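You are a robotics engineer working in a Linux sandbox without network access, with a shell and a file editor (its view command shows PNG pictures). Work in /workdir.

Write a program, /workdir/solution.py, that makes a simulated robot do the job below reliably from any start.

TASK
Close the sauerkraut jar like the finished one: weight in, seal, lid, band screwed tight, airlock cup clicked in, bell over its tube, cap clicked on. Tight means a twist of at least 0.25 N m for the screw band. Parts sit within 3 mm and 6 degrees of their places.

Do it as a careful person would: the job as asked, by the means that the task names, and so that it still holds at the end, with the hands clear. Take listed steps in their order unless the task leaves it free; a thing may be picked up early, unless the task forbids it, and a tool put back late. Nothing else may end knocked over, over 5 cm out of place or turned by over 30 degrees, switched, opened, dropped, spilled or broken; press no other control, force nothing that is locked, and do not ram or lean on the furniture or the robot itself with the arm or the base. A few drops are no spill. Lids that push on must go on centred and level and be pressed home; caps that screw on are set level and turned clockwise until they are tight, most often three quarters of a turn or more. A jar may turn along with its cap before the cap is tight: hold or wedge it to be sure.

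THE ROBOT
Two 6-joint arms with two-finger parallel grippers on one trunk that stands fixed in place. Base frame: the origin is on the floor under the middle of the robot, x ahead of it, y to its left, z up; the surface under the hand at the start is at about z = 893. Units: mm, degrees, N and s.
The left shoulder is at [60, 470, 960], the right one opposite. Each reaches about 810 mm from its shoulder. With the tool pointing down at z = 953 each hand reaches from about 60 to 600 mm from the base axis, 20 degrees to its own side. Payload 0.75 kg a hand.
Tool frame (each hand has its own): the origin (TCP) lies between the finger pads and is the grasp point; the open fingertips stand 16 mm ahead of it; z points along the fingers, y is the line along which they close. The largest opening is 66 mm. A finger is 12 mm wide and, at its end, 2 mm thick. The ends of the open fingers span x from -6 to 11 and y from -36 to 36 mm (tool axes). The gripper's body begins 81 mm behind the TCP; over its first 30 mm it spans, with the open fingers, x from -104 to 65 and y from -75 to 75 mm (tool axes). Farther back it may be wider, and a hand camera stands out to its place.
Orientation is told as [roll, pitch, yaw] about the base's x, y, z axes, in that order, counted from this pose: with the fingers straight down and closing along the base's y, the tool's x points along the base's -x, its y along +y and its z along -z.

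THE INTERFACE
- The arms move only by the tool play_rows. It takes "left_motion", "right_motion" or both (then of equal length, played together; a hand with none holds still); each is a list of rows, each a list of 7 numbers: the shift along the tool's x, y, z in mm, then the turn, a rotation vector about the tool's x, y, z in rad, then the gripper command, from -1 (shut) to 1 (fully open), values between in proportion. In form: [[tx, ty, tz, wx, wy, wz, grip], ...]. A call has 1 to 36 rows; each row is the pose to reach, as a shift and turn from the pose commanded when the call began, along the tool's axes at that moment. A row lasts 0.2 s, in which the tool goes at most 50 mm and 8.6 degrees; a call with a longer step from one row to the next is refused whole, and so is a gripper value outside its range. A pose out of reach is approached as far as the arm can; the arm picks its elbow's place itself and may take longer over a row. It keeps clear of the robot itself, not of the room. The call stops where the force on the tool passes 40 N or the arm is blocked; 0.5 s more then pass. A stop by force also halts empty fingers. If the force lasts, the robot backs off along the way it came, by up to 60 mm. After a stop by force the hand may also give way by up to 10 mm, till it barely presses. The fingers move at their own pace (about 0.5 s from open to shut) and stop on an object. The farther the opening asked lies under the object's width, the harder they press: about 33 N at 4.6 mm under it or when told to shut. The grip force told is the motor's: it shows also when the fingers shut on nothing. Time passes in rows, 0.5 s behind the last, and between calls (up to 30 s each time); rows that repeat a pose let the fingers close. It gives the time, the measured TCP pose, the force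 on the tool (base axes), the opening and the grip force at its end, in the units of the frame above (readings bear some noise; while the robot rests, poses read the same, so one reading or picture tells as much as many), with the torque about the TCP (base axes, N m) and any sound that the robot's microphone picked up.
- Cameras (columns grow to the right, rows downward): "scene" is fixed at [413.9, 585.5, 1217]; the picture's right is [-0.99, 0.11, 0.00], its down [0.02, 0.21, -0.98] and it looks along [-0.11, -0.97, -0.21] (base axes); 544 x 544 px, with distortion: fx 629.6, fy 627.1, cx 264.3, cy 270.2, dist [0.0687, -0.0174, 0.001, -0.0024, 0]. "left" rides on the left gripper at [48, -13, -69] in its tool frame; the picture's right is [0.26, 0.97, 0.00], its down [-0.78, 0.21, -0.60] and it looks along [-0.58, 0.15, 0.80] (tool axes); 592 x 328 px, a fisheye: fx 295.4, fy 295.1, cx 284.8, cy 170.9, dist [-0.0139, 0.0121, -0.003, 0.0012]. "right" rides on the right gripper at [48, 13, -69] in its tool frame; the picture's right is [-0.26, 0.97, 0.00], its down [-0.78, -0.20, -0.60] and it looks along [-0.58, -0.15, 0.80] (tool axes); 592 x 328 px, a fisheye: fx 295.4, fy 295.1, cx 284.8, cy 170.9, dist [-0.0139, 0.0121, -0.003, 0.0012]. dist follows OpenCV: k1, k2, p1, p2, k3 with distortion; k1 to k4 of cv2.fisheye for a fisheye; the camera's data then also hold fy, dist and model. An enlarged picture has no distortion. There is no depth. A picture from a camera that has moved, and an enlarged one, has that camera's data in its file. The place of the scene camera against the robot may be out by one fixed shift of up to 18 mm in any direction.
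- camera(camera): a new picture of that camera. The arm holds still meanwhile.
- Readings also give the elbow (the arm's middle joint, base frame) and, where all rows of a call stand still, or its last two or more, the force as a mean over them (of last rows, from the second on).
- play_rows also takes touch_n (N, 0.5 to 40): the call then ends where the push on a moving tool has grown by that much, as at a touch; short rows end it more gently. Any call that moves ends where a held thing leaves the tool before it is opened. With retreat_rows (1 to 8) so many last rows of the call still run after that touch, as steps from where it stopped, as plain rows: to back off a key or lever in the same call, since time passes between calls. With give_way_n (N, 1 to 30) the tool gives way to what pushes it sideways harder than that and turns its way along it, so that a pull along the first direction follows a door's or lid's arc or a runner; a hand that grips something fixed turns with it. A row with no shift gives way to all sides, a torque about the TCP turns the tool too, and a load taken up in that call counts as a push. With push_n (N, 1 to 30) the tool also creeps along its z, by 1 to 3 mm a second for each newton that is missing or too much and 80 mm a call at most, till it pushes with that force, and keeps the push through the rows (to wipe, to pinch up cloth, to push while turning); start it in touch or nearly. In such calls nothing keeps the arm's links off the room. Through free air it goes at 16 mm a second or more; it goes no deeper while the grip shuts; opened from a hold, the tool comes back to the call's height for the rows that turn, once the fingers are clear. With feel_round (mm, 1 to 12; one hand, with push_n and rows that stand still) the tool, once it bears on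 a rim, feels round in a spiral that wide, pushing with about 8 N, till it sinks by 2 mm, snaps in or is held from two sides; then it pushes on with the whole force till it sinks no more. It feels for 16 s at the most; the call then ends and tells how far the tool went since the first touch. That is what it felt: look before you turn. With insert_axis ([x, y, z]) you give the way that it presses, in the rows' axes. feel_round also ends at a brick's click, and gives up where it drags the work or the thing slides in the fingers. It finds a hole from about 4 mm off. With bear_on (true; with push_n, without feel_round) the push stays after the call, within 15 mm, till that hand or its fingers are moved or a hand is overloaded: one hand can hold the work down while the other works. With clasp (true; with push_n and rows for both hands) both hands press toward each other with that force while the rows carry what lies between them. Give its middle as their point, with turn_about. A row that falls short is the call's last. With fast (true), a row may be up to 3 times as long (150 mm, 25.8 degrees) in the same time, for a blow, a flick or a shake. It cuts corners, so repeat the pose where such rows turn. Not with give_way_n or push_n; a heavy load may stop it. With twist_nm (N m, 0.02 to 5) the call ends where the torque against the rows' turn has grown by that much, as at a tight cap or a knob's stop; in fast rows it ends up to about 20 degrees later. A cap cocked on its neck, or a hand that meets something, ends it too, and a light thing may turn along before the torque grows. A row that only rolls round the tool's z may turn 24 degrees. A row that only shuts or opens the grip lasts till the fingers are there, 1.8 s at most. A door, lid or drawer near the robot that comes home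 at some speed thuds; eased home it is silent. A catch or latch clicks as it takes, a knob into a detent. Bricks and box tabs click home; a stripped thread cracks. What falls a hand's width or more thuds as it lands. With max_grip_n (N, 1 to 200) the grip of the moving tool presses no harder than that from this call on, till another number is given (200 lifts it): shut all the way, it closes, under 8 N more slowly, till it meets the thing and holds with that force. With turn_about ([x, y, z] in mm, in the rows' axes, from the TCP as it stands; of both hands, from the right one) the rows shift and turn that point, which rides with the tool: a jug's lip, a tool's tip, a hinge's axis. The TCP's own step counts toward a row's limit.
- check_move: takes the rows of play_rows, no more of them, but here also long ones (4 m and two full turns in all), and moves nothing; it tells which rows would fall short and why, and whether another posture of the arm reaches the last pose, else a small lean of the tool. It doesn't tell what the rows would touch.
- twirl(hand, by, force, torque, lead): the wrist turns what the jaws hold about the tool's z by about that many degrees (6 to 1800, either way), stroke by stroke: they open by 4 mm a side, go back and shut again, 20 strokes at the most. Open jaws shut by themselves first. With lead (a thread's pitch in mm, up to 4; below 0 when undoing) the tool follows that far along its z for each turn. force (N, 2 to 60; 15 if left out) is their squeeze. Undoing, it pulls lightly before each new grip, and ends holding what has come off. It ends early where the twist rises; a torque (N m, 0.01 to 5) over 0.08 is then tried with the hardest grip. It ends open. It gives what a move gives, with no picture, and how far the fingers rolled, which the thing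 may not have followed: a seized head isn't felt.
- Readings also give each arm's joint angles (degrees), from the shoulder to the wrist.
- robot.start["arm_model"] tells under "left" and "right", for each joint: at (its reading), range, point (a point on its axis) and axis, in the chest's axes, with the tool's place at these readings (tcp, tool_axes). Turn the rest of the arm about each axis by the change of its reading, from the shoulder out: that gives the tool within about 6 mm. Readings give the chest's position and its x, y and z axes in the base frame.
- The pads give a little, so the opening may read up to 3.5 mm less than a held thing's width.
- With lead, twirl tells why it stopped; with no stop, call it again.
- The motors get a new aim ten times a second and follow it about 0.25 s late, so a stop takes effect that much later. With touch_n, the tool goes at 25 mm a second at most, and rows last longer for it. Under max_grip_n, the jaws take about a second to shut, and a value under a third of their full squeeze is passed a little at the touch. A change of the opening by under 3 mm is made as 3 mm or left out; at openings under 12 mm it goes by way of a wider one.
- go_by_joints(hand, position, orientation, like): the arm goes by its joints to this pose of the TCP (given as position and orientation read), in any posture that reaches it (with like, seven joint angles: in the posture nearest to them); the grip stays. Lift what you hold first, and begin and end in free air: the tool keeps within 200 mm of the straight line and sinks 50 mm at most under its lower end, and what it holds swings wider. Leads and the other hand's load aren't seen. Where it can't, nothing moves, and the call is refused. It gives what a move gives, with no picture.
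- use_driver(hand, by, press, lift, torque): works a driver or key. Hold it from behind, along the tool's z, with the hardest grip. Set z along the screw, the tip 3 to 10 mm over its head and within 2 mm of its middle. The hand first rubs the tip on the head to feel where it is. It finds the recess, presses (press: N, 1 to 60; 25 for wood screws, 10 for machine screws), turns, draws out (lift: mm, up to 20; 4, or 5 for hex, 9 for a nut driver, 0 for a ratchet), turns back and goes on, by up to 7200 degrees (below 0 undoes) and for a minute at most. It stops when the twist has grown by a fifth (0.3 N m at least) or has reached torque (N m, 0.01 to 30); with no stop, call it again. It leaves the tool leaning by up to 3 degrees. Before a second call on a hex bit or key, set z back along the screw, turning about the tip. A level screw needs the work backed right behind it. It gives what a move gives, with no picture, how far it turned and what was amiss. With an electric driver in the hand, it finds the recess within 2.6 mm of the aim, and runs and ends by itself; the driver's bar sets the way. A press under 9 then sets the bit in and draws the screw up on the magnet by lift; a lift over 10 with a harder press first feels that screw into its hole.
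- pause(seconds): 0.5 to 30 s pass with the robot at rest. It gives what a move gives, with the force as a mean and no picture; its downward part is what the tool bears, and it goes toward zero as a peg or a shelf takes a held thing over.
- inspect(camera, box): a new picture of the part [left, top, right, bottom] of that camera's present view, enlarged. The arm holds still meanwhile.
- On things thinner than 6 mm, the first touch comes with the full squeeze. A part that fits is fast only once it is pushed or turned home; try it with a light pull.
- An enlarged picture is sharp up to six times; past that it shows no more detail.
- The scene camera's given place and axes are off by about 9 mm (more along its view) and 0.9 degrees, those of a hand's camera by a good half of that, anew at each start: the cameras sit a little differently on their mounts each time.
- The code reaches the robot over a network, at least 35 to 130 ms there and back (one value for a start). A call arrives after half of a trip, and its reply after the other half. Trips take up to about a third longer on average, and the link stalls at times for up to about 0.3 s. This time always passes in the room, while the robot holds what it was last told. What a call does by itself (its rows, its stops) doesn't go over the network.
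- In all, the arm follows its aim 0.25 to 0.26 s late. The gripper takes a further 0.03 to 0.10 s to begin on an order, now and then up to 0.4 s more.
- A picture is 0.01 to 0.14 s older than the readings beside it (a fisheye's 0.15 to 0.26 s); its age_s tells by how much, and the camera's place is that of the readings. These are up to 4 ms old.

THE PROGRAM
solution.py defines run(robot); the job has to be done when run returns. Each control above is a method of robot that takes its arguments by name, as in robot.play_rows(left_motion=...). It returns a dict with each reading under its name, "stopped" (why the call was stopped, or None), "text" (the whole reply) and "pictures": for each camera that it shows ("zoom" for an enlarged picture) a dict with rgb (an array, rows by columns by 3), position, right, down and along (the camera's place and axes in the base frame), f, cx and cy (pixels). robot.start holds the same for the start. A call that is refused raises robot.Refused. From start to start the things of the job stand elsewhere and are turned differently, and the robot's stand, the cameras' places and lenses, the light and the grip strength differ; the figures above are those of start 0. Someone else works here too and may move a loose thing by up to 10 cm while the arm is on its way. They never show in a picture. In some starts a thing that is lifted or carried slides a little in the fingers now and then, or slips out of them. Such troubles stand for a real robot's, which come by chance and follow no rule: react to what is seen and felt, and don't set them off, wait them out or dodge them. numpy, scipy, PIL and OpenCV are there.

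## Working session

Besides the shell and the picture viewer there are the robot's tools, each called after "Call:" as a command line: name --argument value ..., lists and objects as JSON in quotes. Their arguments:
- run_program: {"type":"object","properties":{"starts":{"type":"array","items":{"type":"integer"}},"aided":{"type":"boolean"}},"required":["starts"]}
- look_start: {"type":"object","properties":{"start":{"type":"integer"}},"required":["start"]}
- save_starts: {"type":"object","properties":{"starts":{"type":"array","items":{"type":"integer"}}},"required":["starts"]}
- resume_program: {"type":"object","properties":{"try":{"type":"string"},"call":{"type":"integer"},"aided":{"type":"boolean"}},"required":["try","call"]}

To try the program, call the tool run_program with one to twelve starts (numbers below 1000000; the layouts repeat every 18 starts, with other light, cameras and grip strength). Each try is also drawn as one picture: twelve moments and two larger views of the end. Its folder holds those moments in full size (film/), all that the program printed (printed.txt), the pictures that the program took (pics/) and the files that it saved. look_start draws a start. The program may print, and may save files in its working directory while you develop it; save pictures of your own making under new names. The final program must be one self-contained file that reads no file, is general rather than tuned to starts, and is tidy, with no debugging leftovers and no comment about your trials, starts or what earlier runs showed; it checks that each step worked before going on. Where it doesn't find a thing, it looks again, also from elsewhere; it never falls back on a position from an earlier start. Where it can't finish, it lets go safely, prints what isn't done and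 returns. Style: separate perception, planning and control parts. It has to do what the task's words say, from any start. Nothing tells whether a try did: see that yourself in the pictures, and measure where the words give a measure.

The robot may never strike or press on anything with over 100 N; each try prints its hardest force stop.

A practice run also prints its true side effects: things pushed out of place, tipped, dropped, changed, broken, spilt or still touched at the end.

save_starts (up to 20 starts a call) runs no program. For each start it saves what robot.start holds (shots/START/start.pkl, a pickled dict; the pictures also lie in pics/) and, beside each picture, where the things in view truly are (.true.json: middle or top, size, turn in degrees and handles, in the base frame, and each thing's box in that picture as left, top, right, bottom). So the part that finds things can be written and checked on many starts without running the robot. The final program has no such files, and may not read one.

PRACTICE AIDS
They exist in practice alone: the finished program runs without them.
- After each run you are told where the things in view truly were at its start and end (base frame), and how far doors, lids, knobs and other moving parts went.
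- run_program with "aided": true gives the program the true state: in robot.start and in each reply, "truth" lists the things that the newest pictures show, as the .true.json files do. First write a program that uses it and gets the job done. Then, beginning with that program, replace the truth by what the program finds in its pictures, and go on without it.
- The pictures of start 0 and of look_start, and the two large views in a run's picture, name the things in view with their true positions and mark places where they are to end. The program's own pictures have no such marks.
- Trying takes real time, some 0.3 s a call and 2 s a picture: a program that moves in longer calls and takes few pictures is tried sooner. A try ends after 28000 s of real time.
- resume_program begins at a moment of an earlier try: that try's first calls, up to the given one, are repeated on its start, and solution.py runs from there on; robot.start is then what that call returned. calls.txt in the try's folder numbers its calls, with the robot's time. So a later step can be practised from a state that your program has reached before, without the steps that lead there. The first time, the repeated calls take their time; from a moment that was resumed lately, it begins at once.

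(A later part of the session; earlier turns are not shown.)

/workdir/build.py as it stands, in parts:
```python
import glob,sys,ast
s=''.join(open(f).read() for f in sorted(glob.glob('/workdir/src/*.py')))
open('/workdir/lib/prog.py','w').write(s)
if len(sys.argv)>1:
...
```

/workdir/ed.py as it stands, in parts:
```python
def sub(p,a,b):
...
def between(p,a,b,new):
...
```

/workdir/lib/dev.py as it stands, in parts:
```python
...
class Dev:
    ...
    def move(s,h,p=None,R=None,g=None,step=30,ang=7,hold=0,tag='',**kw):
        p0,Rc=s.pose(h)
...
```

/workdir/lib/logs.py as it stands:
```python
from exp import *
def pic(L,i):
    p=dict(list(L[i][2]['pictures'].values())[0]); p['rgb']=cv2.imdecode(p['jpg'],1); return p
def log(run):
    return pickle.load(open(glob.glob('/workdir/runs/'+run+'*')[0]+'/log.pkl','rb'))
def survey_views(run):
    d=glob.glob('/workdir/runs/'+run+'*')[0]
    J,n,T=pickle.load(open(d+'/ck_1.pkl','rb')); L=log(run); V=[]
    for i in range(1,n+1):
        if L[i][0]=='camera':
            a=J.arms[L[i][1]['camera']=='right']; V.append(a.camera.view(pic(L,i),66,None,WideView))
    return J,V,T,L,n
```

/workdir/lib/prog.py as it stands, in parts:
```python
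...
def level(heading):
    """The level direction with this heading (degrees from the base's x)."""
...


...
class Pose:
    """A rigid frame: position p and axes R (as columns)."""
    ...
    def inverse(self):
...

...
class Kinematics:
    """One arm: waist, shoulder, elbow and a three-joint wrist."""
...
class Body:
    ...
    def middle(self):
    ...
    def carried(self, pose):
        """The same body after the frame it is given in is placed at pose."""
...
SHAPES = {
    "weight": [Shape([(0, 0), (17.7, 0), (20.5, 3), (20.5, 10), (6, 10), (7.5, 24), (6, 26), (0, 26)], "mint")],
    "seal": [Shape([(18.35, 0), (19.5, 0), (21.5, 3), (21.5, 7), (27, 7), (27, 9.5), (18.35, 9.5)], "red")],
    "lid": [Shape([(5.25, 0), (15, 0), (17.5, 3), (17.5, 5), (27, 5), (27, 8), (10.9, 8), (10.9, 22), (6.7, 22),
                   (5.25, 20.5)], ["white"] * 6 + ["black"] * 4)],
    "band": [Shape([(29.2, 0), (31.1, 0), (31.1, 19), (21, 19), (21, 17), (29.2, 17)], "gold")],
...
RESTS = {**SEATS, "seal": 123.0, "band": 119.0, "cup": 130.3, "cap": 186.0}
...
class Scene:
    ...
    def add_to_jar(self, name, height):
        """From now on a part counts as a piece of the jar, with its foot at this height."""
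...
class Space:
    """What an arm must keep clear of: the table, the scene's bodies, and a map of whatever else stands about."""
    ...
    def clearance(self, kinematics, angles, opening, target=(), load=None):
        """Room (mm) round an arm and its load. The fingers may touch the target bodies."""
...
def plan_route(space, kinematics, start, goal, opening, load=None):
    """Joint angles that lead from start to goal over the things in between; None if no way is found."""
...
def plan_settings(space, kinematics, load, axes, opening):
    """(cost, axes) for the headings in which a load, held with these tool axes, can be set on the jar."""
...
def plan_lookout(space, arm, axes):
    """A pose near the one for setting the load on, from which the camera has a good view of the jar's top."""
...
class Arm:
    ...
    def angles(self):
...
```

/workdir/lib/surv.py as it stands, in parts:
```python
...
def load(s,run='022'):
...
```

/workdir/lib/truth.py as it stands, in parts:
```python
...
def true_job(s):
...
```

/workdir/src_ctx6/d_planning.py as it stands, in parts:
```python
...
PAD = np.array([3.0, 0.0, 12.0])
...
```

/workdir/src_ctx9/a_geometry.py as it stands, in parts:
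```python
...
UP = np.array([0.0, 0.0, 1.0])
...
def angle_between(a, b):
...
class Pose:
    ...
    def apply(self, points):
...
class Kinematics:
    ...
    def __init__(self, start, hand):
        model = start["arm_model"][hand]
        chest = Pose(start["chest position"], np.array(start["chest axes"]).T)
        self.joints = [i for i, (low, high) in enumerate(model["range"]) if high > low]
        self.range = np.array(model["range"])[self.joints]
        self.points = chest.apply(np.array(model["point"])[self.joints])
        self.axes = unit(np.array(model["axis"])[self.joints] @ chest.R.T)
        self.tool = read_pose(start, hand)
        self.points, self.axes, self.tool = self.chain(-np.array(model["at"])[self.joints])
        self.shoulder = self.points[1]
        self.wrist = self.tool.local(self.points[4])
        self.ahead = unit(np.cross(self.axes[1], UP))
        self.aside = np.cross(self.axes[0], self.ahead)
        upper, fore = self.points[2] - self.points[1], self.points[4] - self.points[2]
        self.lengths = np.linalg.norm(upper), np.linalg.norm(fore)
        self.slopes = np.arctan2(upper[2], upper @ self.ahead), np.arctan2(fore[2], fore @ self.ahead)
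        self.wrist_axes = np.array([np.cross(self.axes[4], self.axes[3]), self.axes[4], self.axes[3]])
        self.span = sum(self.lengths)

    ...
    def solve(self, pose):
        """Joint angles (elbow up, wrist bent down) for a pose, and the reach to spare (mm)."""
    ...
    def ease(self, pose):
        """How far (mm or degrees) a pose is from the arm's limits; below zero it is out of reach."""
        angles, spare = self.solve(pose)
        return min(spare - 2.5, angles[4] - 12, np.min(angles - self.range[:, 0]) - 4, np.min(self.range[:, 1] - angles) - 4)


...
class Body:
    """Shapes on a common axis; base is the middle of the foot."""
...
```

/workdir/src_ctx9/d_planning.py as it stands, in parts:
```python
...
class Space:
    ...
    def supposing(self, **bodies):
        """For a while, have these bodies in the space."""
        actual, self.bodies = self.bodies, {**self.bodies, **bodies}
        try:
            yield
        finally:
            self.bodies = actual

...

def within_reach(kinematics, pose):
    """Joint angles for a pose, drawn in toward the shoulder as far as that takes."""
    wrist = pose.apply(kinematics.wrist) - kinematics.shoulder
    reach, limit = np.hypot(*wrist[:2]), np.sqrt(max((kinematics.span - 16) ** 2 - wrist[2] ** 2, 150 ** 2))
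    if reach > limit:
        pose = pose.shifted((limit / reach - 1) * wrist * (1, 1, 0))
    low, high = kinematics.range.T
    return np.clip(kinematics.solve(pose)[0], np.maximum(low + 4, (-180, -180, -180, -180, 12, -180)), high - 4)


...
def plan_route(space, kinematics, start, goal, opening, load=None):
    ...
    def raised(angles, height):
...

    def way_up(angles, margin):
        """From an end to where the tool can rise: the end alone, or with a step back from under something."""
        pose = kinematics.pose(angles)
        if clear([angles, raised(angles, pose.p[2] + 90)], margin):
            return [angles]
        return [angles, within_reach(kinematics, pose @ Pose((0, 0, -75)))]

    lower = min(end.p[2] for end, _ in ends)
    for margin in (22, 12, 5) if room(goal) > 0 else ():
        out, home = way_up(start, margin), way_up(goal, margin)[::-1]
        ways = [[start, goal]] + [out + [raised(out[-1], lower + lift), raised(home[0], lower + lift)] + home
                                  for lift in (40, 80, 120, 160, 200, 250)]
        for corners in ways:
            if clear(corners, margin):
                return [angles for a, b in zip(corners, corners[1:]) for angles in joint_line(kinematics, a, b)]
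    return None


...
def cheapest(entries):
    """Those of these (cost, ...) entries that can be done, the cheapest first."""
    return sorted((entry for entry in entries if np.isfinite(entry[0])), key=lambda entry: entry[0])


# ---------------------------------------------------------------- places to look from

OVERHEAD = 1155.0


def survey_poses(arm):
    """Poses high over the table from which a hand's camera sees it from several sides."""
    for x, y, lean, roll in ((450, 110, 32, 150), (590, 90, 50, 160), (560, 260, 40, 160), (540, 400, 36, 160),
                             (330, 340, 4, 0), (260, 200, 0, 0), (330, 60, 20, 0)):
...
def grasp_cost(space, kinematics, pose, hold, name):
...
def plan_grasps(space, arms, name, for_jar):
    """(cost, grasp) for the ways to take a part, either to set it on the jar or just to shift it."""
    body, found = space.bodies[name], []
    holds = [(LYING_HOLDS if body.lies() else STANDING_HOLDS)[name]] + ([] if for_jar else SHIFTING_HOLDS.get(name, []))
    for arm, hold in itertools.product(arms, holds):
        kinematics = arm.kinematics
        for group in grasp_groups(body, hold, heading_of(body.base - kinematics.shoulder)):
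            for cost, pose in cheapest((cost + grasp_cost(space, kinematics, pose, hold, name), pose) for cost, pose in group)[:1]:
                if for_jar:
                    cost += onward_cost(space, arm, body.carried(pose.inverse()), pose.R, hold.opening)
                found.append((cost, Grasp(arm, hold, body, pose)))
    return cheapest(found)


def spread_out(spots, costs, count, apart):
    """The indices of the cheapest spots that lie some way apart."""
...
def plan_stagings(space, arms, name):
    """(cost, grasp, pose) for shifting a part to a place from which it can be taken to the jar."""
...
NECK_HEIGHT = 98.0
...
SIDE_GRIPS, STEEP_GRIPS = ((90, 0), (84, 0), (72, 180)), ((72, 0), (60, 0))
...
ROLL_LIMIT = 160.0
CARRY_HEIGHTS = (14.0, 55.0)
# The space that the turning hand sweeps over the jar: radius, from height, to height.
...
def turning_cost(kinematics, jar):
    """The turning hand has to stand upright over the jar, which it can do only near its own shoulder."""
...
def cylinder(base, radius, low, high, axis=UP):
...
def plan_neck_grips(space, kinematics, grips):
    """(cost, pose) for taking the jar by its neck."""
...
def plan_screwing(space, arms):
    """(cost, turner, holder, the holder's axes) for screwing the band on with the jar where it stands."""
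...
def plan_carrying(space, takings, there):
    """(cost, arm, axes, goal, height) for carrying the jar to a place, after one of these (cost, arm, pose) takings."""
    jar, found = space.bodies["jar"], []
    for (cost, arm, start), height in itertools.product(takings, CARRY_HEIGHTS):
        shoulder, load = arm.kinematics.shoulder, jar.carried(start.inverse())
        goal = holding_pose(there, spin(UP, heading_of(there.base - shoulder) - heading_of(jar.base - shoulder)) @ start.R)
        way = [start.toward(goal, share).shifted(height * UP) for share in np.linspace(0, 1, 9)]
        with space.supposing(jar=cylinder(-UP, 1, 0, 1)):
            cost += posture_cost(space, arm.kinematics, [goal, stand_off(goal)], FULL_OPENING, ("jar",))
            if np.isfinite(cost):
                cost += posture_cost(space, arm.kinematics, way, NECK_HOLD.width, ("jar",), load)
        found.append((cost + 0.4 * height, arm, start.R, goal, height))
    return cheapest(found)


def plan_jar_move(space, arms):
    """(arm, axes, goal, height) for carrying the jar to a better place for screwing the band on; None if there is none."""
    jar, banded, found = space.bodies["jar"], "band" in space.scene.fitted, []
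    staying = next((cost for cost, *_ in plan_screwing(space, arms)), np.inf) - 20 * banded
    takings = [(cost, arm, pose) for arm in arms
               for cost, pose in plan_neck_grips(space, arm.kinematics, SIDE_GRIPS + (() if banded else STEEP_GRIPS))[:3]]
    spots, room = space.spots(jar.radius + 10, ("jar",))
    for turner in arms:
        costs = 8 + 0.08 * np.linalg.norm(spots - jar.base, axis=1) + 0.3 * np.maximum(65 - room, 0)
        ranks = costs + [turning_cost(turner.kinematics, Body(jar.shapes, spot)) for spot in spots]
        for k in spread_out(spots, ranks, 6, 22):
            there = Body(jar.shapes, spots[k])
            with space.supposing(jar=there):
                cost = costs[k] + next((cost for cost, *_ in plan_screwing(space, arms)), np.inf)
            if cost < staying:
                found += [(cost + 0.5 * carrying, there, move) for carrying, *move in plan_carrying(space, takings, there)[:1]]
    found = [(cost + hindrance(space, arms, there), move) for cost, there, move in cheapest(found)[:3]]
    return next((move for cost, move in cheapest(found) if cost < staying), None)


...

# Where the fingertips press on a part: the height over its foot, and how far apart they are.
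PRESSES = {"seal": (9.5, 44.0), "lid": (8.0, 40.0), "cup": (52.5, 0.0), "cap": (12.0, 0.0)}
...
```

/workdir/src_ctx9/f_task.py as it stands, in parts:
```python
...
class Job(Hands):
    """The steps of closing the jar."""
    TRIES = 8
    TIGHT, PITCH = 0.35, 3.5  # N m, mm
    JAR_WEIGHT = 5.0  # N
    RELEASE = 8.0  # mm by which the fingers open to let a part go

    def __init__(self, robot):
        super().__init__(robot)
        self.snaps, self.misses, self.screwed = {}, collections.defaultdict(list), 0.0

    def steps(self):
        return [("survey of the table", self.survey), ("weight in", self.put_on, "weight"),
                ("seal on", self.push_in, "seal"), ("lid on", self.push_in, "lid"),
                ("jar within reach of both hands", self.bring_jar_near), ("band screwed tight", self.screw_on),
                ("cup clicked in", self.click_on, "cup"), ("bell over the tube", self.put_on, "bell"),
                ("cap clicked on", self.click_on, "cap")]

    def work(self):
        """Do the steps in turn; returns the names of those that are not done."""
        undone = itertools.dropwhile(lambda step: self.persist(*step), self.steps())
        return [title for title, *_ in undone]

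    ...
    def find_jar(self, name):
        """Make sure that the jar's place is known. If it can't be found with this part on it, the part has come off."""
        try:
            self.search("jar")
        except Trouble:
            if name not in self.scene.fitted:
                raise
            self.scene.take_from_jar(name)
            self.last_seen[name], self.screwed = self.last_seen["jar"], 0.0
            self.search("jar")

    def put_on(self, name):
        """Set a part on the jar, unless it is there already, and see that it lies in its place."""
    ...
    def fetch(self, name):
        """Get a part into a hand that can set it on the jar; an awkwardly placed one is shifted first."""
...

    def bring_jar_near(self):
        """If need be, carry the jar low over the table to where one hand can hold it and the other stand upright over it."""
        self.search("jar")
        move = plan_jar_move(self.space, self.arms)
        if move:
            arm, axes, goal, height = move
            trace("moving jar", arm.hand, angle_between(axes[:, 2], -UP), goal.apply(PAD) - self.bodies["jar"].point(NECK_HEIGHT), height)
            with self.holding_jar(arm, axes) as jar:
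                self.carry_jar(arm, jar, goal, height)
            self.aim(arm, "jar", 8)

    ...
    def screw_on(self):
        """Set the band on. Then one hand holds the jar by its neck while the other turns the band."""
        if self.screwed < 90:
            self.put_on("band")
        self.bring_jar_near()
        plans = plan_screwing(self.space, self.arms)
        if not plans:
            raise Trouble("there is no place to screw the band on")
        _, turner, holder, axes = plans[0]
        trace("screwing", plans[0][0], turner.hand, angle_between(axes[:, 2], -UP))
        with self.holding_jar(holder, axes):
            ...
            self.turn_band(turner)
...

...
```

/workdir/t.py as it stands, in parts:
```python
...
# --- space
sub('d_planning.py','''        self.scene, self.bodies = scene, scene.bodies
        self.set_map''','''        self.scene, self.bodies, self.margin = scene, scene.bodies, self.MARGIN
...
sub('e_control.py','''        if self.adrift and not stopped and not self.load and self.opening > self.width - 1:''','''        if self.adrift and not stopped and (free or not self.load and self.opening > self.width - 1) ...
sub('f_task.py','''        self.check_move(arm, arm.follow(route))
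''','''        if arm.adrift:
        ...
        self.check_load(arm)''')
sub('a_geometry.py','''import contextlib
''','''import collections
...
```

```bash
cd /workdir; cat ed.py; cat > /tmp/e1.py <<'E'
import sys; sys.path.insert(0,'/workdir')
from ed import *
sub('d_planning.py','''    lower = min(end.p[2] for end, _ in ends)
    for margin in (22, 12, 5) if room(goal) > 0 else ():
        out, home = way_up(start, margin), way_up(goal, margin)[::-1]
''','''    def climb(angles, margin):
        """From an end up into the open, step by step toward more room and height."""
        way, (low, high) = [angles], kinematics.limits()
        while len(way) < 20 and kinematics.pose(way[-1]).p[2] < OVERHEAD - 15:
            options = [np.clip(way[-1] + step, low, high) for step in CLIMBING_STEPS]
            way.append(max(options, key=lambda option: min(room(option), margin + 8) + 0.2 * kinematics.pose(option).p[2]
                           if kinematics.ease(kinematics.pose(option)) > 0 else -np.inf))
        return way

    lower = min(end.p[2] for end, _ in ends)
    for leave, margin in ((way_up, 22), (way_up, 12), (climb, 12), (way_up, 5), (climb, 5)) if room(goal) > 0 else ():
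        out, home = leave(start, margin), leave(goal, margin)[::-1]
''')
sub('d_planning.py','''        ways = [[start, goal]] + [out + [raised(out[-1], lower + lift), raised(home[0], lower + lift)] + home
                                  for lift in (40, 80, 120, 160, 200, 250)]
''','''        ways = [[start, goal]] + [out + [raised(out[-1], lower + lift), raised(home[0], lower + lift)] + home
                                  for lift in (40, 80, 120, 160, 200, 250)] + [out + home]
''')
sub('d_planning.py','''    low, high = kinematics.range.T
    return np.clip(kinematics.solve(pose)[0], np.maximum(low + 4, (-180, -180, -180, -180, 12, -180)), high - 4)
''','''    return np.clip(kinematics.solve(pose)[0], *kinematics.limits)
''')
sub('d_planning.py','''        way, (low, high) = [angles], kinematics.limits()
''','''        way = [angles]
''')
sub('d_planning.py','''np.clip(way[-1] + step, low, high) for step in CLIMBING_STEPS]''','''way[-1] + step for step in CLIMBING_STEPS]''')
sub('d_planning.py','''def within_reach(''','''CLIMBING_STEPS = np.array(list(itertools.product((-1.2, 0, 1.2), (-1.5, 0, 1.5), (-2, 0, 2), (0,), (-3, 0, 3), (0,))))


def within_reach(''')
sub('a_geometry.py','''        self.range = np.array(model["range"])[self.joints]
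''','''        self.limits = np.array(model["range"], float)[self.joints].T + [[4], [-4]]
        self.limits[0, 4] = 12  # a straight wrist can't be steered
''')
sub('a_geometry.py','''min(spare - 2.5, angles[4] - 12, np.min(angles - self.range[:, 0]) - 4, np.min(self.range[:, 1] - angles) - 4)''',
 '''min(spare - 2.5, np.min(angles - self.limits[0]), np.min(self.limits[1] - angles))''')
between('d_planning.py','def plan_jar_move(','# Where the fingertips press','''def plan_jar_move(space, arms, worth):
    """(arm, axes, goal, height) for carrying the jar to a better place for screwing the band on.

    None if there is no such move that costs less than it is worth."""
    jar, banded, found = space.bodies["jar"], "band" in space.scene.fitted, []
    worth = min(worth, next((cost for cost, *_ in plan_screwing(space, arms)), np.inf) - 20 * banded)
    takings = [(cost, arm, pose) for arm in arms
               for cost, pose in plan_neck_grips(space, arm.kinematics, SIDE_GRIPS + (() if banded else STEEP_GRIPS))[:3]]
    spots, room = space.spots(jar.radius + 10, ("jar",))
    for turner in arms:
        costs = 8 + 0.08 * np.linalg.norm(spots - jar.base, axis=1) + 0.3 * np.maximum(65 - room, 0)
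        ranks = costs + [turning_cost(turner.kinematics, Body(jar.shapes, spot)) for spot in spots]
        for k in spread_out(spots, ranks, 8, 18):
            there = Body(jar.shapes, spots[k])
            with space.supposing(jar=there):
                cost = costs[k] + next((cost for cost, *_ in plan_screwing(space, arms)), np.inf)
            if cost < worth:
                found += [(cost + 0.5 * carrying, there, move) for carrying, *move in plan_carrying(space, takings, there)[:1]]
    usual = hindrance(space, arms, jar) if found else 0
    found = [(cost + hindrance(space, arms, there) - usual, move) for cost, there, move in cheapest(found)[:4]]
    return next((move for cost, move in cheapest(found) if cost < worth), None)


def hindrance(space, arms, jar):
    """What it costs to take the loose parts if the jar stands at this place."""
    with space.supposing(jar=jar):
        return sum(0.5 * next((min(cost, 50) for cost, _ in plan_grasps(space, arms, name, False)), 100)
                   for name in SEATS if name in space.bodies)


''')
sub('d_planning.py','CARRY_HEIGHTS = (14.0, 55.0)','CARRY_HEIGHTS = (6.0, 55.0)')
sub('d_planning.py','cost + 0.4 * height, arm','cost + 0.8 * height, arm')
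sub('f_task.py','''        return [("survey of the table", self.survey), ("weight in", self.put_on, "weight"),
                ("seal on", self.push_in, "seal"), ("lid on", self.push_in, "lid"),
                ("jar within reach of both hands", self.bring_jar_near), ("band screwed tight", self.screw_on),
                ("cup clicked in", self.click_on, "cup"), ("bell over the tube", self.put_on, "bell"),
                ("cap clicked on", self.click_on, "cap")]
''','''        """The jar is best moved while nothing lies loose on its rim; if parts are in the way, that is left till later."""
        return [("survey of the table", self.survey), ("weight in", self.put_on, "weight"),
                ("room for both hands at the jar", self.bring_jar_near, 56), ("seal on", self.push_in, "seal"),
                ("lid on", self.push_in, "lid"), ("band screwed tight", self.screw_on),
                ("cup clicked in", self.click_on, "cup"), ("bell over the tube", self.put_on, "bell"),
                ("cap clicked on", self.click_on, "cap")]
''')
sub('f_task.py','def bring_jar_near(self):','def bring_jar_near(self, worth=np.inf):')
sub('f_task.py','plan_jar_move(self.space, self.arms)','plan_jar_move(self.space, self.arms, worth)')
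sub('f_task.py','''        if self.screwed < 90:
            self.put_on("band")
''','''        if "band" not in self.scene.fitted and not any(arm.load for arm in self.arms):
            self.bring_jar_near()
        if self.screwed < 90:
            self.put_on("band")
''')
E
python3 /tmp/e1.py; grep -n "\.range" src/*.py lib/exp.py lib/truth.py; python3 build.py; cat > t_plan.py <<'E'
import sys,time; sys.path.insert(0,'lib')
from truth import *
def d(c,g,b):
    p=g.pose(b); return '%s%.0f/l%.0f%s'%(g.arm.hand[0].upper(),c,angle_between(p.R[:,2],-UP),'' if p.R[2,0]<.01 else 'f')
for s in map(int,sys.argv[1:]):
    J=true_job(s); sp=J.space; out=[]; t=time.time()
    for n in SEATS:
        if n in('seal','band'):
            t1=time.time(); M=plan_jar_move(sp,J.arms,56 if n=='seal' else np.inf)
            if M:
                a,ax,goal,h=M; jar=J.bodies['jar']; there=Body(jar.shapes,goal.apply(PAD)-NECK_HEIGHT*UP)
                out.append('MOVE:%s l%.0f %.0f h%.0f'%(a.hand[0].upper(),angle_between(ax[:,2],-UP),np.linalg.norm(there.base-jar.base),h)); J.bodies['jar']=there
            out.append('(%.0fs)'%(time.time()-t1))
        b=J.bodies[n]; G=plan_grasps(sp,J.arms,n,True); o=n+':'+(d(*G[0],b) if G else '-')
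        if not G or G[0][0]>32:
            Q=plan_stagings(sp,J.arms,n); o+='[%s]'%(d(*Q[0][:2],b)+' w%.0f'%Q[0][1].hold.width if Q else 'NONE')
        out.append(o); J.scene.add_to_jar(n,RESTS[n])
        if n=='band':
            if plan_jar_move(sp,J.arms,np.inf): out.append('MOVE AGAIN')
            P=plan_screwing(sp,J.arms)
            if P: c,tu,ho,a=P[0]; out.append('SCREW:%s%.0f l%.0f'%(tu.hand[0].upper(),c,angle_between(a[:,2],-UP)))
            else: out.append('SCREW:NONE')
    print(s,*out,'%.0fs'%(time.time()-t),flush=True)
E
(python3 t_plan.py 0 1 2 3 4 5 6 7 8 > /tmp/a.txt 2>&1 &  python3 t_plan.py 9 10 11 12 13 14 15 16 17 > /tmp/b.txt 2>&1; wait); cat /tmp/a.txt /tmp/b.txt
```

```text
def sub(p,a,b):
    p='/workdir/src/'+p; s=open(p).read(); assert s.count(a)==1,(s.count(a),a); open(p,'w').write(s.replace(a,b))
def between(p,a,b,new):
    p='/workdir/src/'+p; s=open(p).read(); assert s.count(a)==1,(s.count(a),a); i=s.index(a); j=s.index(b,i+1) if b else len(s); open(p,'w').write(s[:i]+new+s[j:])
Still running in the background as job /tmp/bash_jobs.1000/0867cc20fa80 (pid 9537).
```

```bash
cat /tmp/a.txt /tmp/b.txt | sed 's/weight/w/;s/seal/s/;s/band/bd/'
```

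```text
0 w:R4/l18 MOVE:R l84 58 h6 (65s) s:R2/l6 lid:R8/l18 (1s) bd:R13/l30 SCREW:R17 l90 cup:-[NONE] bell:R20/l48 cap:R21/l42 80s
1 w:L9/l30 MOVE:R l90 100 h6 (70s) s:L6/l24 lid:R4/l6 (1s) bd:L9/l30 SCREW:R16 l90 cup:L9/l29f bell:R13/l30 cap:R19/l36 83s
2 w:L6/l18 MOVE:L l84 41 h6 (63s) s:L8/l30 lid:-[L59/l54 w22] (0s) bd:L9/l30 SCREW:L19 l90 cup:L3/l0 bell:L6/l24 cap:L10/l30 77s
3 w:L3/l6 (1s) s:L2/l6 lid:L6/l24 (1s) bd:L5/l18 SCREW:L17 l90 cup:-[L12/l25 w10] bell:L14/l42 cap:L16/l42 17s
4 w:L4/l12 MOVE:L l84 60 h6 (70s) s:L3/l6 lid:L9/l30 (1s) bd:L3/l12 SCREW:L16 l90 cup:-[L44/l24 w10] bell:L12/l30 cap:R46/l48[R21/l24 w40] 88s
5 w:R9/l36 (74s) s:L9/l30 lid:L10/l36 MOVE:R l90 110 h6 (36s) bd:L6/l18 SCREW:L16 l90 cup:L28/l24 bell:R15/l48 cap:R12/l42 124s
6 w:R6/l18 MOVE:R l84 65 h6 (47s) s:R8/l12 lid:R4/l12 (1s) bd:-[L119/l58 w62] SCREW:R16 l90 cup:-[L23/l24f w34] bell:R10/l24 cap:R6/l24 64s
7 w:L10/l30 MOVE:L l84 39 h6 (39s) s:L5/l18 lid:L3/l12 (1s) bd:L11/l36 SCREW:L18 l90 cup:L23/l24 bell:L6/l24 cap:L9/l24 51s
8 w:L4/l18 MOVE:L l84 60 h6 (56s) s:L13/l36 lid:L6/l18 (1s) bd:L4/l12 SCREW:L16 l90 cup:L28/l24 bell:L6/l24 cap:L12/l42 67s
9 w:L4/l18 MOVE:L l84 47 h6 (65s) s:L10/l30 lid:L5/l12 (1s) bd:L4/l12 SCREW:L17 l90 cup:L17/l24 bell:L6/l24 cap:L23/l42 77s
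10 w:L4/l18 MOVE:R l90 42 h6 (58s) s:R10/l30 lid:L12/l36 (1s) bd:R8/l30 SCREW:L16 l90 cup:L4/l14f bell:L10/l30 cap:L11/l24 68s
11 w:L4/l18 MOVE:R l90 35 h6 (67s) s:L5/l12 lid:L6/l24 (1s) bd:L3/l12 SCREW:L17 l90 cup:-[L40/l25f w10] bell:L9/l30 cap:L28/l48 82s
12 w:L9/l30 MOVE:L l84 95 h6 (72s) s:L5/l12 lid:R11/l36 (1s) bd:L8/l24 SCREW:L16 l90 cup:L6/l29f bell:R14/l48 cap:R14/l48 86s
13 w:L14/l30 (1s) s:L11/l24 lid:L4/l12 (1s) bd:L5/l18 SCREW:L21 l90 cup:L7/l29f bell:L6/l24 cap:L51/l48[R20/l30 w40] 16s
14 w:L5/l12 MOVE:R l90 22 h6 (76s) s:L2/l6 lid:L14/l42 (1s) bd:L4/l18 SCREW:L16 l90 cup:R70/l39[L20/l39f w10] bell:L6/l24 cap:L18/l42 94s
15 w:R16/l30 MOVE:R l84 80 h6 (87s) s:R3/l12 lid:R6/l18 (0s) bd:R7/l24 SCREW:R23 l90 cup:R5/l8 bell:R8/l18 cap:R6/l18 99s
16 w:L9/l30 (0s) s:L8/l30 lid:R17/l36 MOVE:L l90 107 h6 (32s) bd:L12/l42 SCREW:R16 l90 cup:L3/l36f bell:R15/l48 cap:R13/l18 43s
17 w:R12/l36 MOVE:R l84 75 h6 (57s) s:L10/l30 lid:R11/l36 (1s) bd:L19/l42 SCREW:L16 l90 cup:L5/l29f bell:-[R65/l60 w21] cap:R13/l42 70s
```

```bash
cd /workdir; cat > /tmp/e2.py <<'E'
import sys; sys.path.insert(0,'/workdir')
from ed import *
sub('d_planning.py','''        """For a while, have these bodies in the space."""
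        actual, self.bodies = self.bodies, {**self.bodies, **bodies}
''','''        """For a while, have these bodies in the space, and those that are given as None out of it."""
        actual, self.bodies = self.bodies, {name: body for name, body in {**self.bodies, **bodies}.items() if body}
''')
sub('d_planning.py','''    return sorted((entry for entry in entries if np.isfinite(entry[0])), key=lambda entry: entry[0])
''','''    return sorted((entry for entry in entries if np.isfinite(entry[0])), key=lambda entry: entry[0])


def best_of(entries, further_cost, limit=np.inf):
    """The cheapest (cost, choice) entry under a limit, once a further cost of the choice is added; else (limit, None)."""
    best = (limit, None)
    for cost, choice in cheapest(entries):
        if cost < best[0]:
            best = min(best, (cost + further_cost(choice), choice), key=lambda entry: entry[0])
    return best
''')
sub('d_planning.py','''            for cost, pose in cheapest((cost + grasp_cost(space, kinematics, pose, hold, name), pose) for cost, pose in group)[:1]:
                if for_jar:
''','''            cost, pose = best_of(group, functools.partial(grasp_cost, space, kinematics, hold=hold, name=name))
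            if pose:
                if for_jar:
''')
sub('d_planning.py','''                found += [(cost + 0.5 * carrying, there, move) for carrying, *move in plan_carrying(space, takings, there)[:1]]
    usual = hindrance(space, arms, jar) if found else 0
    found = [(cost + hindrance(space, arms, there) - usual, move) for cost, there, move in cheapest(found)[:4]]
    return next((move for cost, move in cheapest(found) if cost < worth), None)
''','''                found += [(cost + 0.5 * carrying, move) for carrying, *move in plan_carrying(space, takings, there)[:1]]
    usual = hindrance(space, arms, jar.base) if found else 0
    return best_of(found, lambda move: max(hindrance(space, arms, move[2].apply(PAD) - NECK_HEIGHT * UP) - usual, 0), worth)[1]
''')
between('d_planning.py','def hindrance(','# Where the fingertips press','''def hindrance(space, arms, place):
    """What it costs to take the loose parts, one after another, with the jar growing at this place."""
    total, gone, height = 0.0, {}, space.bodies["jar"].height
    for name in (name for name in SEATS if name in space.bodies):
        with space.supposing(jar=cylinder(place, space.bodies["jar"].radius, 0, height), **gone):
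            total += 0.5 * next((min(cost, 60) for cost, _ in plan_grasps(space, arms, name, False)), 100)
        gone[name], height = None, max(height, RESTS[name] + space.bodies[name].height)
    return total


''')
E
python3 /tmp/e2.py; python3 build.py; (timeout 560 python3 t_plan.py 0 1 2 3 4 5 6 7 8 > /tmp/a.txt 2>&1 &  timeout 560 python3 t_plan.py 9 10 11 12 13 14 15 16 17 > /tmp/b.txt 2>&1; wait); cat /tmp/a.txt /tmp/b.txt | sed 's/weight/w/;s/seal/s/;s/band/bd/'
```

```text
0 w:R4/l18 MOVE:R l84 78 h6 (47s) s:R5/l18 lid:R8/l18 (1s) bd:R13/l30 SCREW:R16 l90 cup:-[R48/l29f w34] bell:R30/l48 cap:R25/l30 57s
1 w:L9/l30 MOVE:R l90 100 h6 (30s) s:L6/l24 lid:R4/l6 (1s) bd:L9/l30 SCREW:R16 l90 cup:L9/l29f bell:R13/l30 cap:R19/l36 40s
2 w:L6/l18 MOVE:L l84 65 h6 (47s) s:L10/l24 lid:L39/l48[L46/l54 w22] (0s) bd:L9/l30 SCREW:L16 l90 cup:L3/l0 bell:L12/l42 cap:R24/l48 57s
3 w:L3/l6 (1s) s:L2/l6 lid:L6/l24 (1s) bd:L5/l18 SCREW:L17 l90 cup:-[L12/l25 w10] bell:L14/l42 cap:L16/l42 13s
4 w:L4/l12 MOVE:L l84 40 h6 (31s) s:L3/l6 lid:L9/l30 (1s) bd:L5/l12 SCREW:L16 l90 cup:-[L48/l12 w34] bell:L8/l24 cap:R40/l48[R19/l24 w40] 45s
5 w:R9/l36 (12s) s:L9/l30 lid:L10/l36 MOVE:R l90 110 h6 (13s) bd:L6/l18 SCREW:L16 l90 cup:L28/l24 bell:R15/l48 cap:R12/l42 32s
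6 w:R6/l18 MOVE:R l84 65 h6 (25s) s:R8/l12 lid:R4/l12 (1s) bd:-[L119/l58 w62] SCREW:R16 l90 cup:-[L23/l24f w34] bell:R10/l24 cap:R6/l24 41s
7 w:L10/l30 MOVE:L l84 39 h6 (30s) s:L5/l18 lid:L3/l12 (1s) bd:L11/l36 SCREW:L18 l90 cup:L23/l24 bell:L6/l24 cap:L9/l24 41s
8 w:L4/l18 MOVE:L l84 60 h6 (38s) s:L13/l36 lid:L6/l18 (1s) bd:L4/l12 SCREW:L16 l90 cup:L28/l24 bell:L6/l24 cap:L12/l42 48s
9 w:L4/l18 MOVE:L l84 47 h6 (29s) s:L10/l30 lid:L5/l12 (1s) bd:L4/l12 SCREW:L17 l90 cup:L17/l24 bell:L6/l24 cap:L23/l42 38s
10 w:L4/l18 MOVE:R l90 42 h6 (19s) s:R10/l30 lid:L12/l36 (1s) bd:R8/l30 SCREW:L16 l90 cup:L4/l14f bell:L10/l30 cap:L11/l24 27s
11 w:L4/l18 MOVE:L l84 28 h6 (20s) s:L3/l12 lid:L5/l18 (1s) bd:L5/l18 SCREW:L17 l90 cup:-[L49/l20f w10] bell:L9/l30 cap:L17/l48 32s
12 w:L9/l30 MOVE:L l84 95 h6 (20s) s:L5/l12 lid:R11/l36 (1s) bd:L8/l24 SCREW:L16 l90 cup:L6/l29f bell:R14/l48 cap:R14/l48 30s
13 w:L14/l30 (1s) s:L11/l24 lid:L4/l12 (1s) bd:L5/l18 SCREW:L21 l90 cup:L7/l29f bell:L6/l24 cap:L51/l48[R20/l30 w40] 13s
14 w:L5/l12 MOVE:R l90 22 h6 (22s) s:L2/l6 lid:L14/l42 (1s) bd:L4/l18 SCREW:L16 l90 cup:R70/l39[L20/l39f w10] bell:L6/l24 cap:L18/l42 36s
15 w:R16/l30 MOVE:R l84 80 h6 (41s) s:R3/l12 lid:R6/l18 (0s) bd:R7/l24 SCREW:R23 l90 cup:R5/l8 bell:R8/l18 cap:R6/l18 51s
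16 w:L9/l30 (0s) s:L8/l30 lid:R17/l36 MOVE:L l90 116 h6 (41s) bd:L11/l36 SCREW:R16 l90 cup:L4/l36f bell:R15/l48 cap:R6/l18 50s
17 w:R12/l36 MOVE:R l84 75 h6 (20s) s:L10/l30 lid:R11/l36 (1s) bd:L19/l42 SCREW:L16 l90 cup:L5/l29f bell:-[R65/l60 w21] cap:R13/l42 32s
```

```bash
cd /workdir; cat > t5.py <<'E'
import sys; sys.path.insert(0,'lib')
from truth import *
ims=[]
for s in map(int,sys.argv[1:]):
    J=true_job(s); sp=J.space; im=np.full((560,760,3),255,np.uint8)
    def px(p): return (int(380-p[1]*0.9),int(560-(p[0]-200)*0.9))
    for c,b in zip(Space.CELLS.reshape(-1,2),sp.bare.ravel()):
        if b>0: cv2.circle(im,px(c),2,(200,230,200) if b>44.7 else (230,230,230),-1)
    for n,b in J.bodies.items():
        cv2.circle(im,px(b.middle()),int(b.radius*.9),(0,0,0),1); cv2.putText(im,n[:4],px(b.middle()+(0,12,0)),0,.45,(0,0,200),1)
    for a in J.arms:
        for h in range(-80,80):
            for r in range(560,480,-2):
                p=np.r_[(a.kinematics.shoulder+r*level(h))[:2],893]
                if turning_cost(a.kinematics,Body(SHAPES['jar'],p))<3: cv2.circle(im,px(p),1,(255,0,0),-1); break
    cv2.putText(im,str(s),(10,30),0,1,(0,0,0),2); ims.append(im)
cv2.imwrite('v/l.png',np.hstack(ims))
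E
python3 t5.py 5 16
```

```text
(no output)
```

View /workdir/v/l.png

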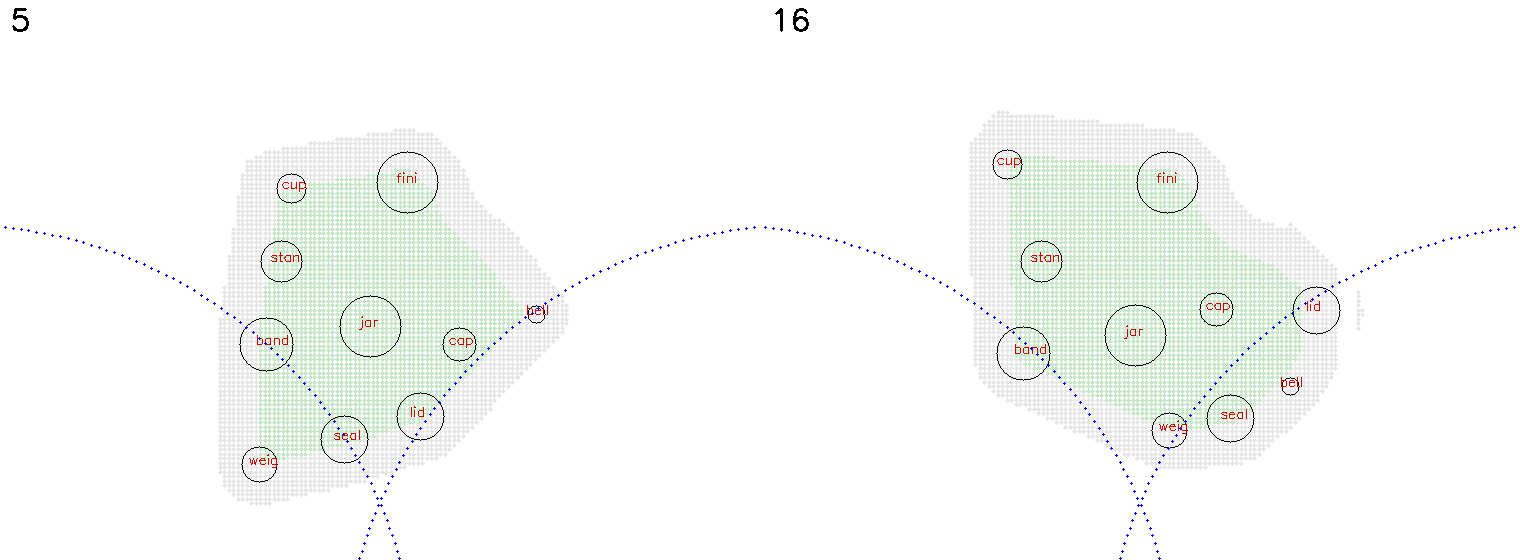

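```bash
cd /workdir; cat > /tmp/e3.py <<'E'
import sys; sys.path.insert(0,'/workdir')
from ed import *
between('f_task.py','''        """The jar is best moved while''','''    def work(self)''','''        return [("survey of the table", self.survey), ("weight in", self.put_on, "weight"),
                ("seal on", self.push_in, "seal"), ("lid on", self.push_in, "lid"),
                ("band screwed tight", self.screw_on), ("cup clicked in", self.click_on, "cup"),
                ("bell over the tube", self.put_on, "bell"), ("cap clicked on", self.click_on, "cap")]

''')
sub('f_task.py','''        if "band" not in self.scene.fitted and not any(arm.load for arm in self.arms):
            self.bring_jar_near()
''','')
sub('f_task.py','''        if name not in self.scene.fitted:
            arm = self.fetch(name)
''','''        if name not in self.scene.fitted:
            if name in self.MOVE_WORTH and not any(arm.load for arm in self.arms):
                self.bring_jar_near(self.MOVE_WORTH[name])
            arm = self.fetch(name)
''')
sub('f_task.py','''    RELEASE = 8.0  # mm by which the fingers open to let a part go
''','''    RELEASE = 8.0  # mm by which the fingers open to let a part go
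    # The jar is best moved before loose parts lie on its rim. What a move may cost before each of these goes on:
    MOVE_WORTH = {"seal": 56, "lid": 60, "band": np.inf}
''')
E
python3 /tmp/e3.py; python3 build.py; sed -i "s/if n in('seal','band'):/if n in J.MOVE_WORTH:/; s/56 if n=='seal' else np.inf/J.MOVE_WORTH[n]/" t_plan.py; (python3 t_plan.py 5 & python3 t_plan.py 16; wait); ./dev.sh; python3 - <<'E'
import sys; sys.path.insert(0,'/workdir/lib')
from logs import *
import time
run,ck,call,hand,name='045_start36',7,400,1,'bell'
J,n,T=pickle.load(open(f'runs/{run}/ck_{ck}.pkl','rb')); L=log(run); a=J.arms[hand]
for i in range(n,call+1):
    if L[i][0]=='play_rows' and a.hand+'_motion' in L[i][1]: a.reply=L[i][2]
a.kinematics=Kinematics(L[0][2],a.hand)
b=J.bodies.pop(name); a.load=b.carried(Pose(20*UP)).carried(a.pose.inverse())
sp,k=J.space,a.kinematics
S=plan_settings(sp,k,a.load,a.pose.R,a.width); P=plan_lookout(sp,a,S[0][1]); t=time.time()
R=plan_route(sp,k,a.angles,k.solve(P)[0],a.width,a.load); print(time.time()-t)
for q in R[::2]: print(np.round(k.pose(q).p),np.round(q),round(sp.clearance(k,q,a.width,load=a.load)),round(k.ease(k.pose(q))))
E
```

```text
5 weight:R9/l36 (11s) seal:L9/l30 MOVE:L l84 110 h6 (14s) lid:R10/l36 (1s) band:L6/l18 SCREW:L16 l90 cup:L28/l24 bell:R15/l48 cap:R12/l42 33s
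16 weight:L9/l30 (0s) seal:L8/l30 MOVE:L l90 116 h6 (41s) lid:R16/l24 (1s) band:L11/l36 SCREW:R16 l90 cup:L4/l36f bell:R15/l48 cap:R6/l18 49s
1.0320611000061035
[387. -46. 975.] [ 68.  47.  45. -46. 101. 105.] 21 19
[ 361.  -44. 1022.] [ 70.  44.  41. -46. 107. 105.] 25 15
[ 341.  -53. 1068.] [ 71.  41.  37. -46. 113. 105.] 21 9
[ 341.  -55. 1110.] [ 71.  38.  33. -46. 113. 105.] 22 8
[ 367.  -57. 1157.] [ 69.  35.  29. -46. 107. 105.] 28 5
[ 355.  -88. 1187.] [ 69.  27.  38. -46. 107. 105.] 28 13
[ 363.  -91. 1187.] [ 67.  22.  44. -41. 101.  93.] 28 21
[ 368.  -96. 1185.] [ 64.  17.  50. -36.  95.  82.] 28 27
[ 370. -101. 1184.] [ 62.  13.  57. -30.  88.  70.] 28 34
[ 369. -107. 1182.] [ 60.   8.  63. -25.  82.  58.] 28 40
[ 365. -113. 1180.] [ 58.   4.  70. -20.  76.  46.] 28 46
[ 360. -121. 1179.] [ 55.  -1.  76. -15.  70.  35.] 28 52
[ 354. -129. 1179.] [ 53.  -5.  82. -10.  64.  23.] 28 52
[ 348. -138. 1179.] [ 51. -10.  89.  -5.  58.  11.] 28 46
[ 342. -148. 1179.] [ 49. -14.  95.   0.  51.  -1.] 28 39
[ 342. -148. 1149.] [ 49. -15. 102.   0.  46.  -1.] 24 34
```

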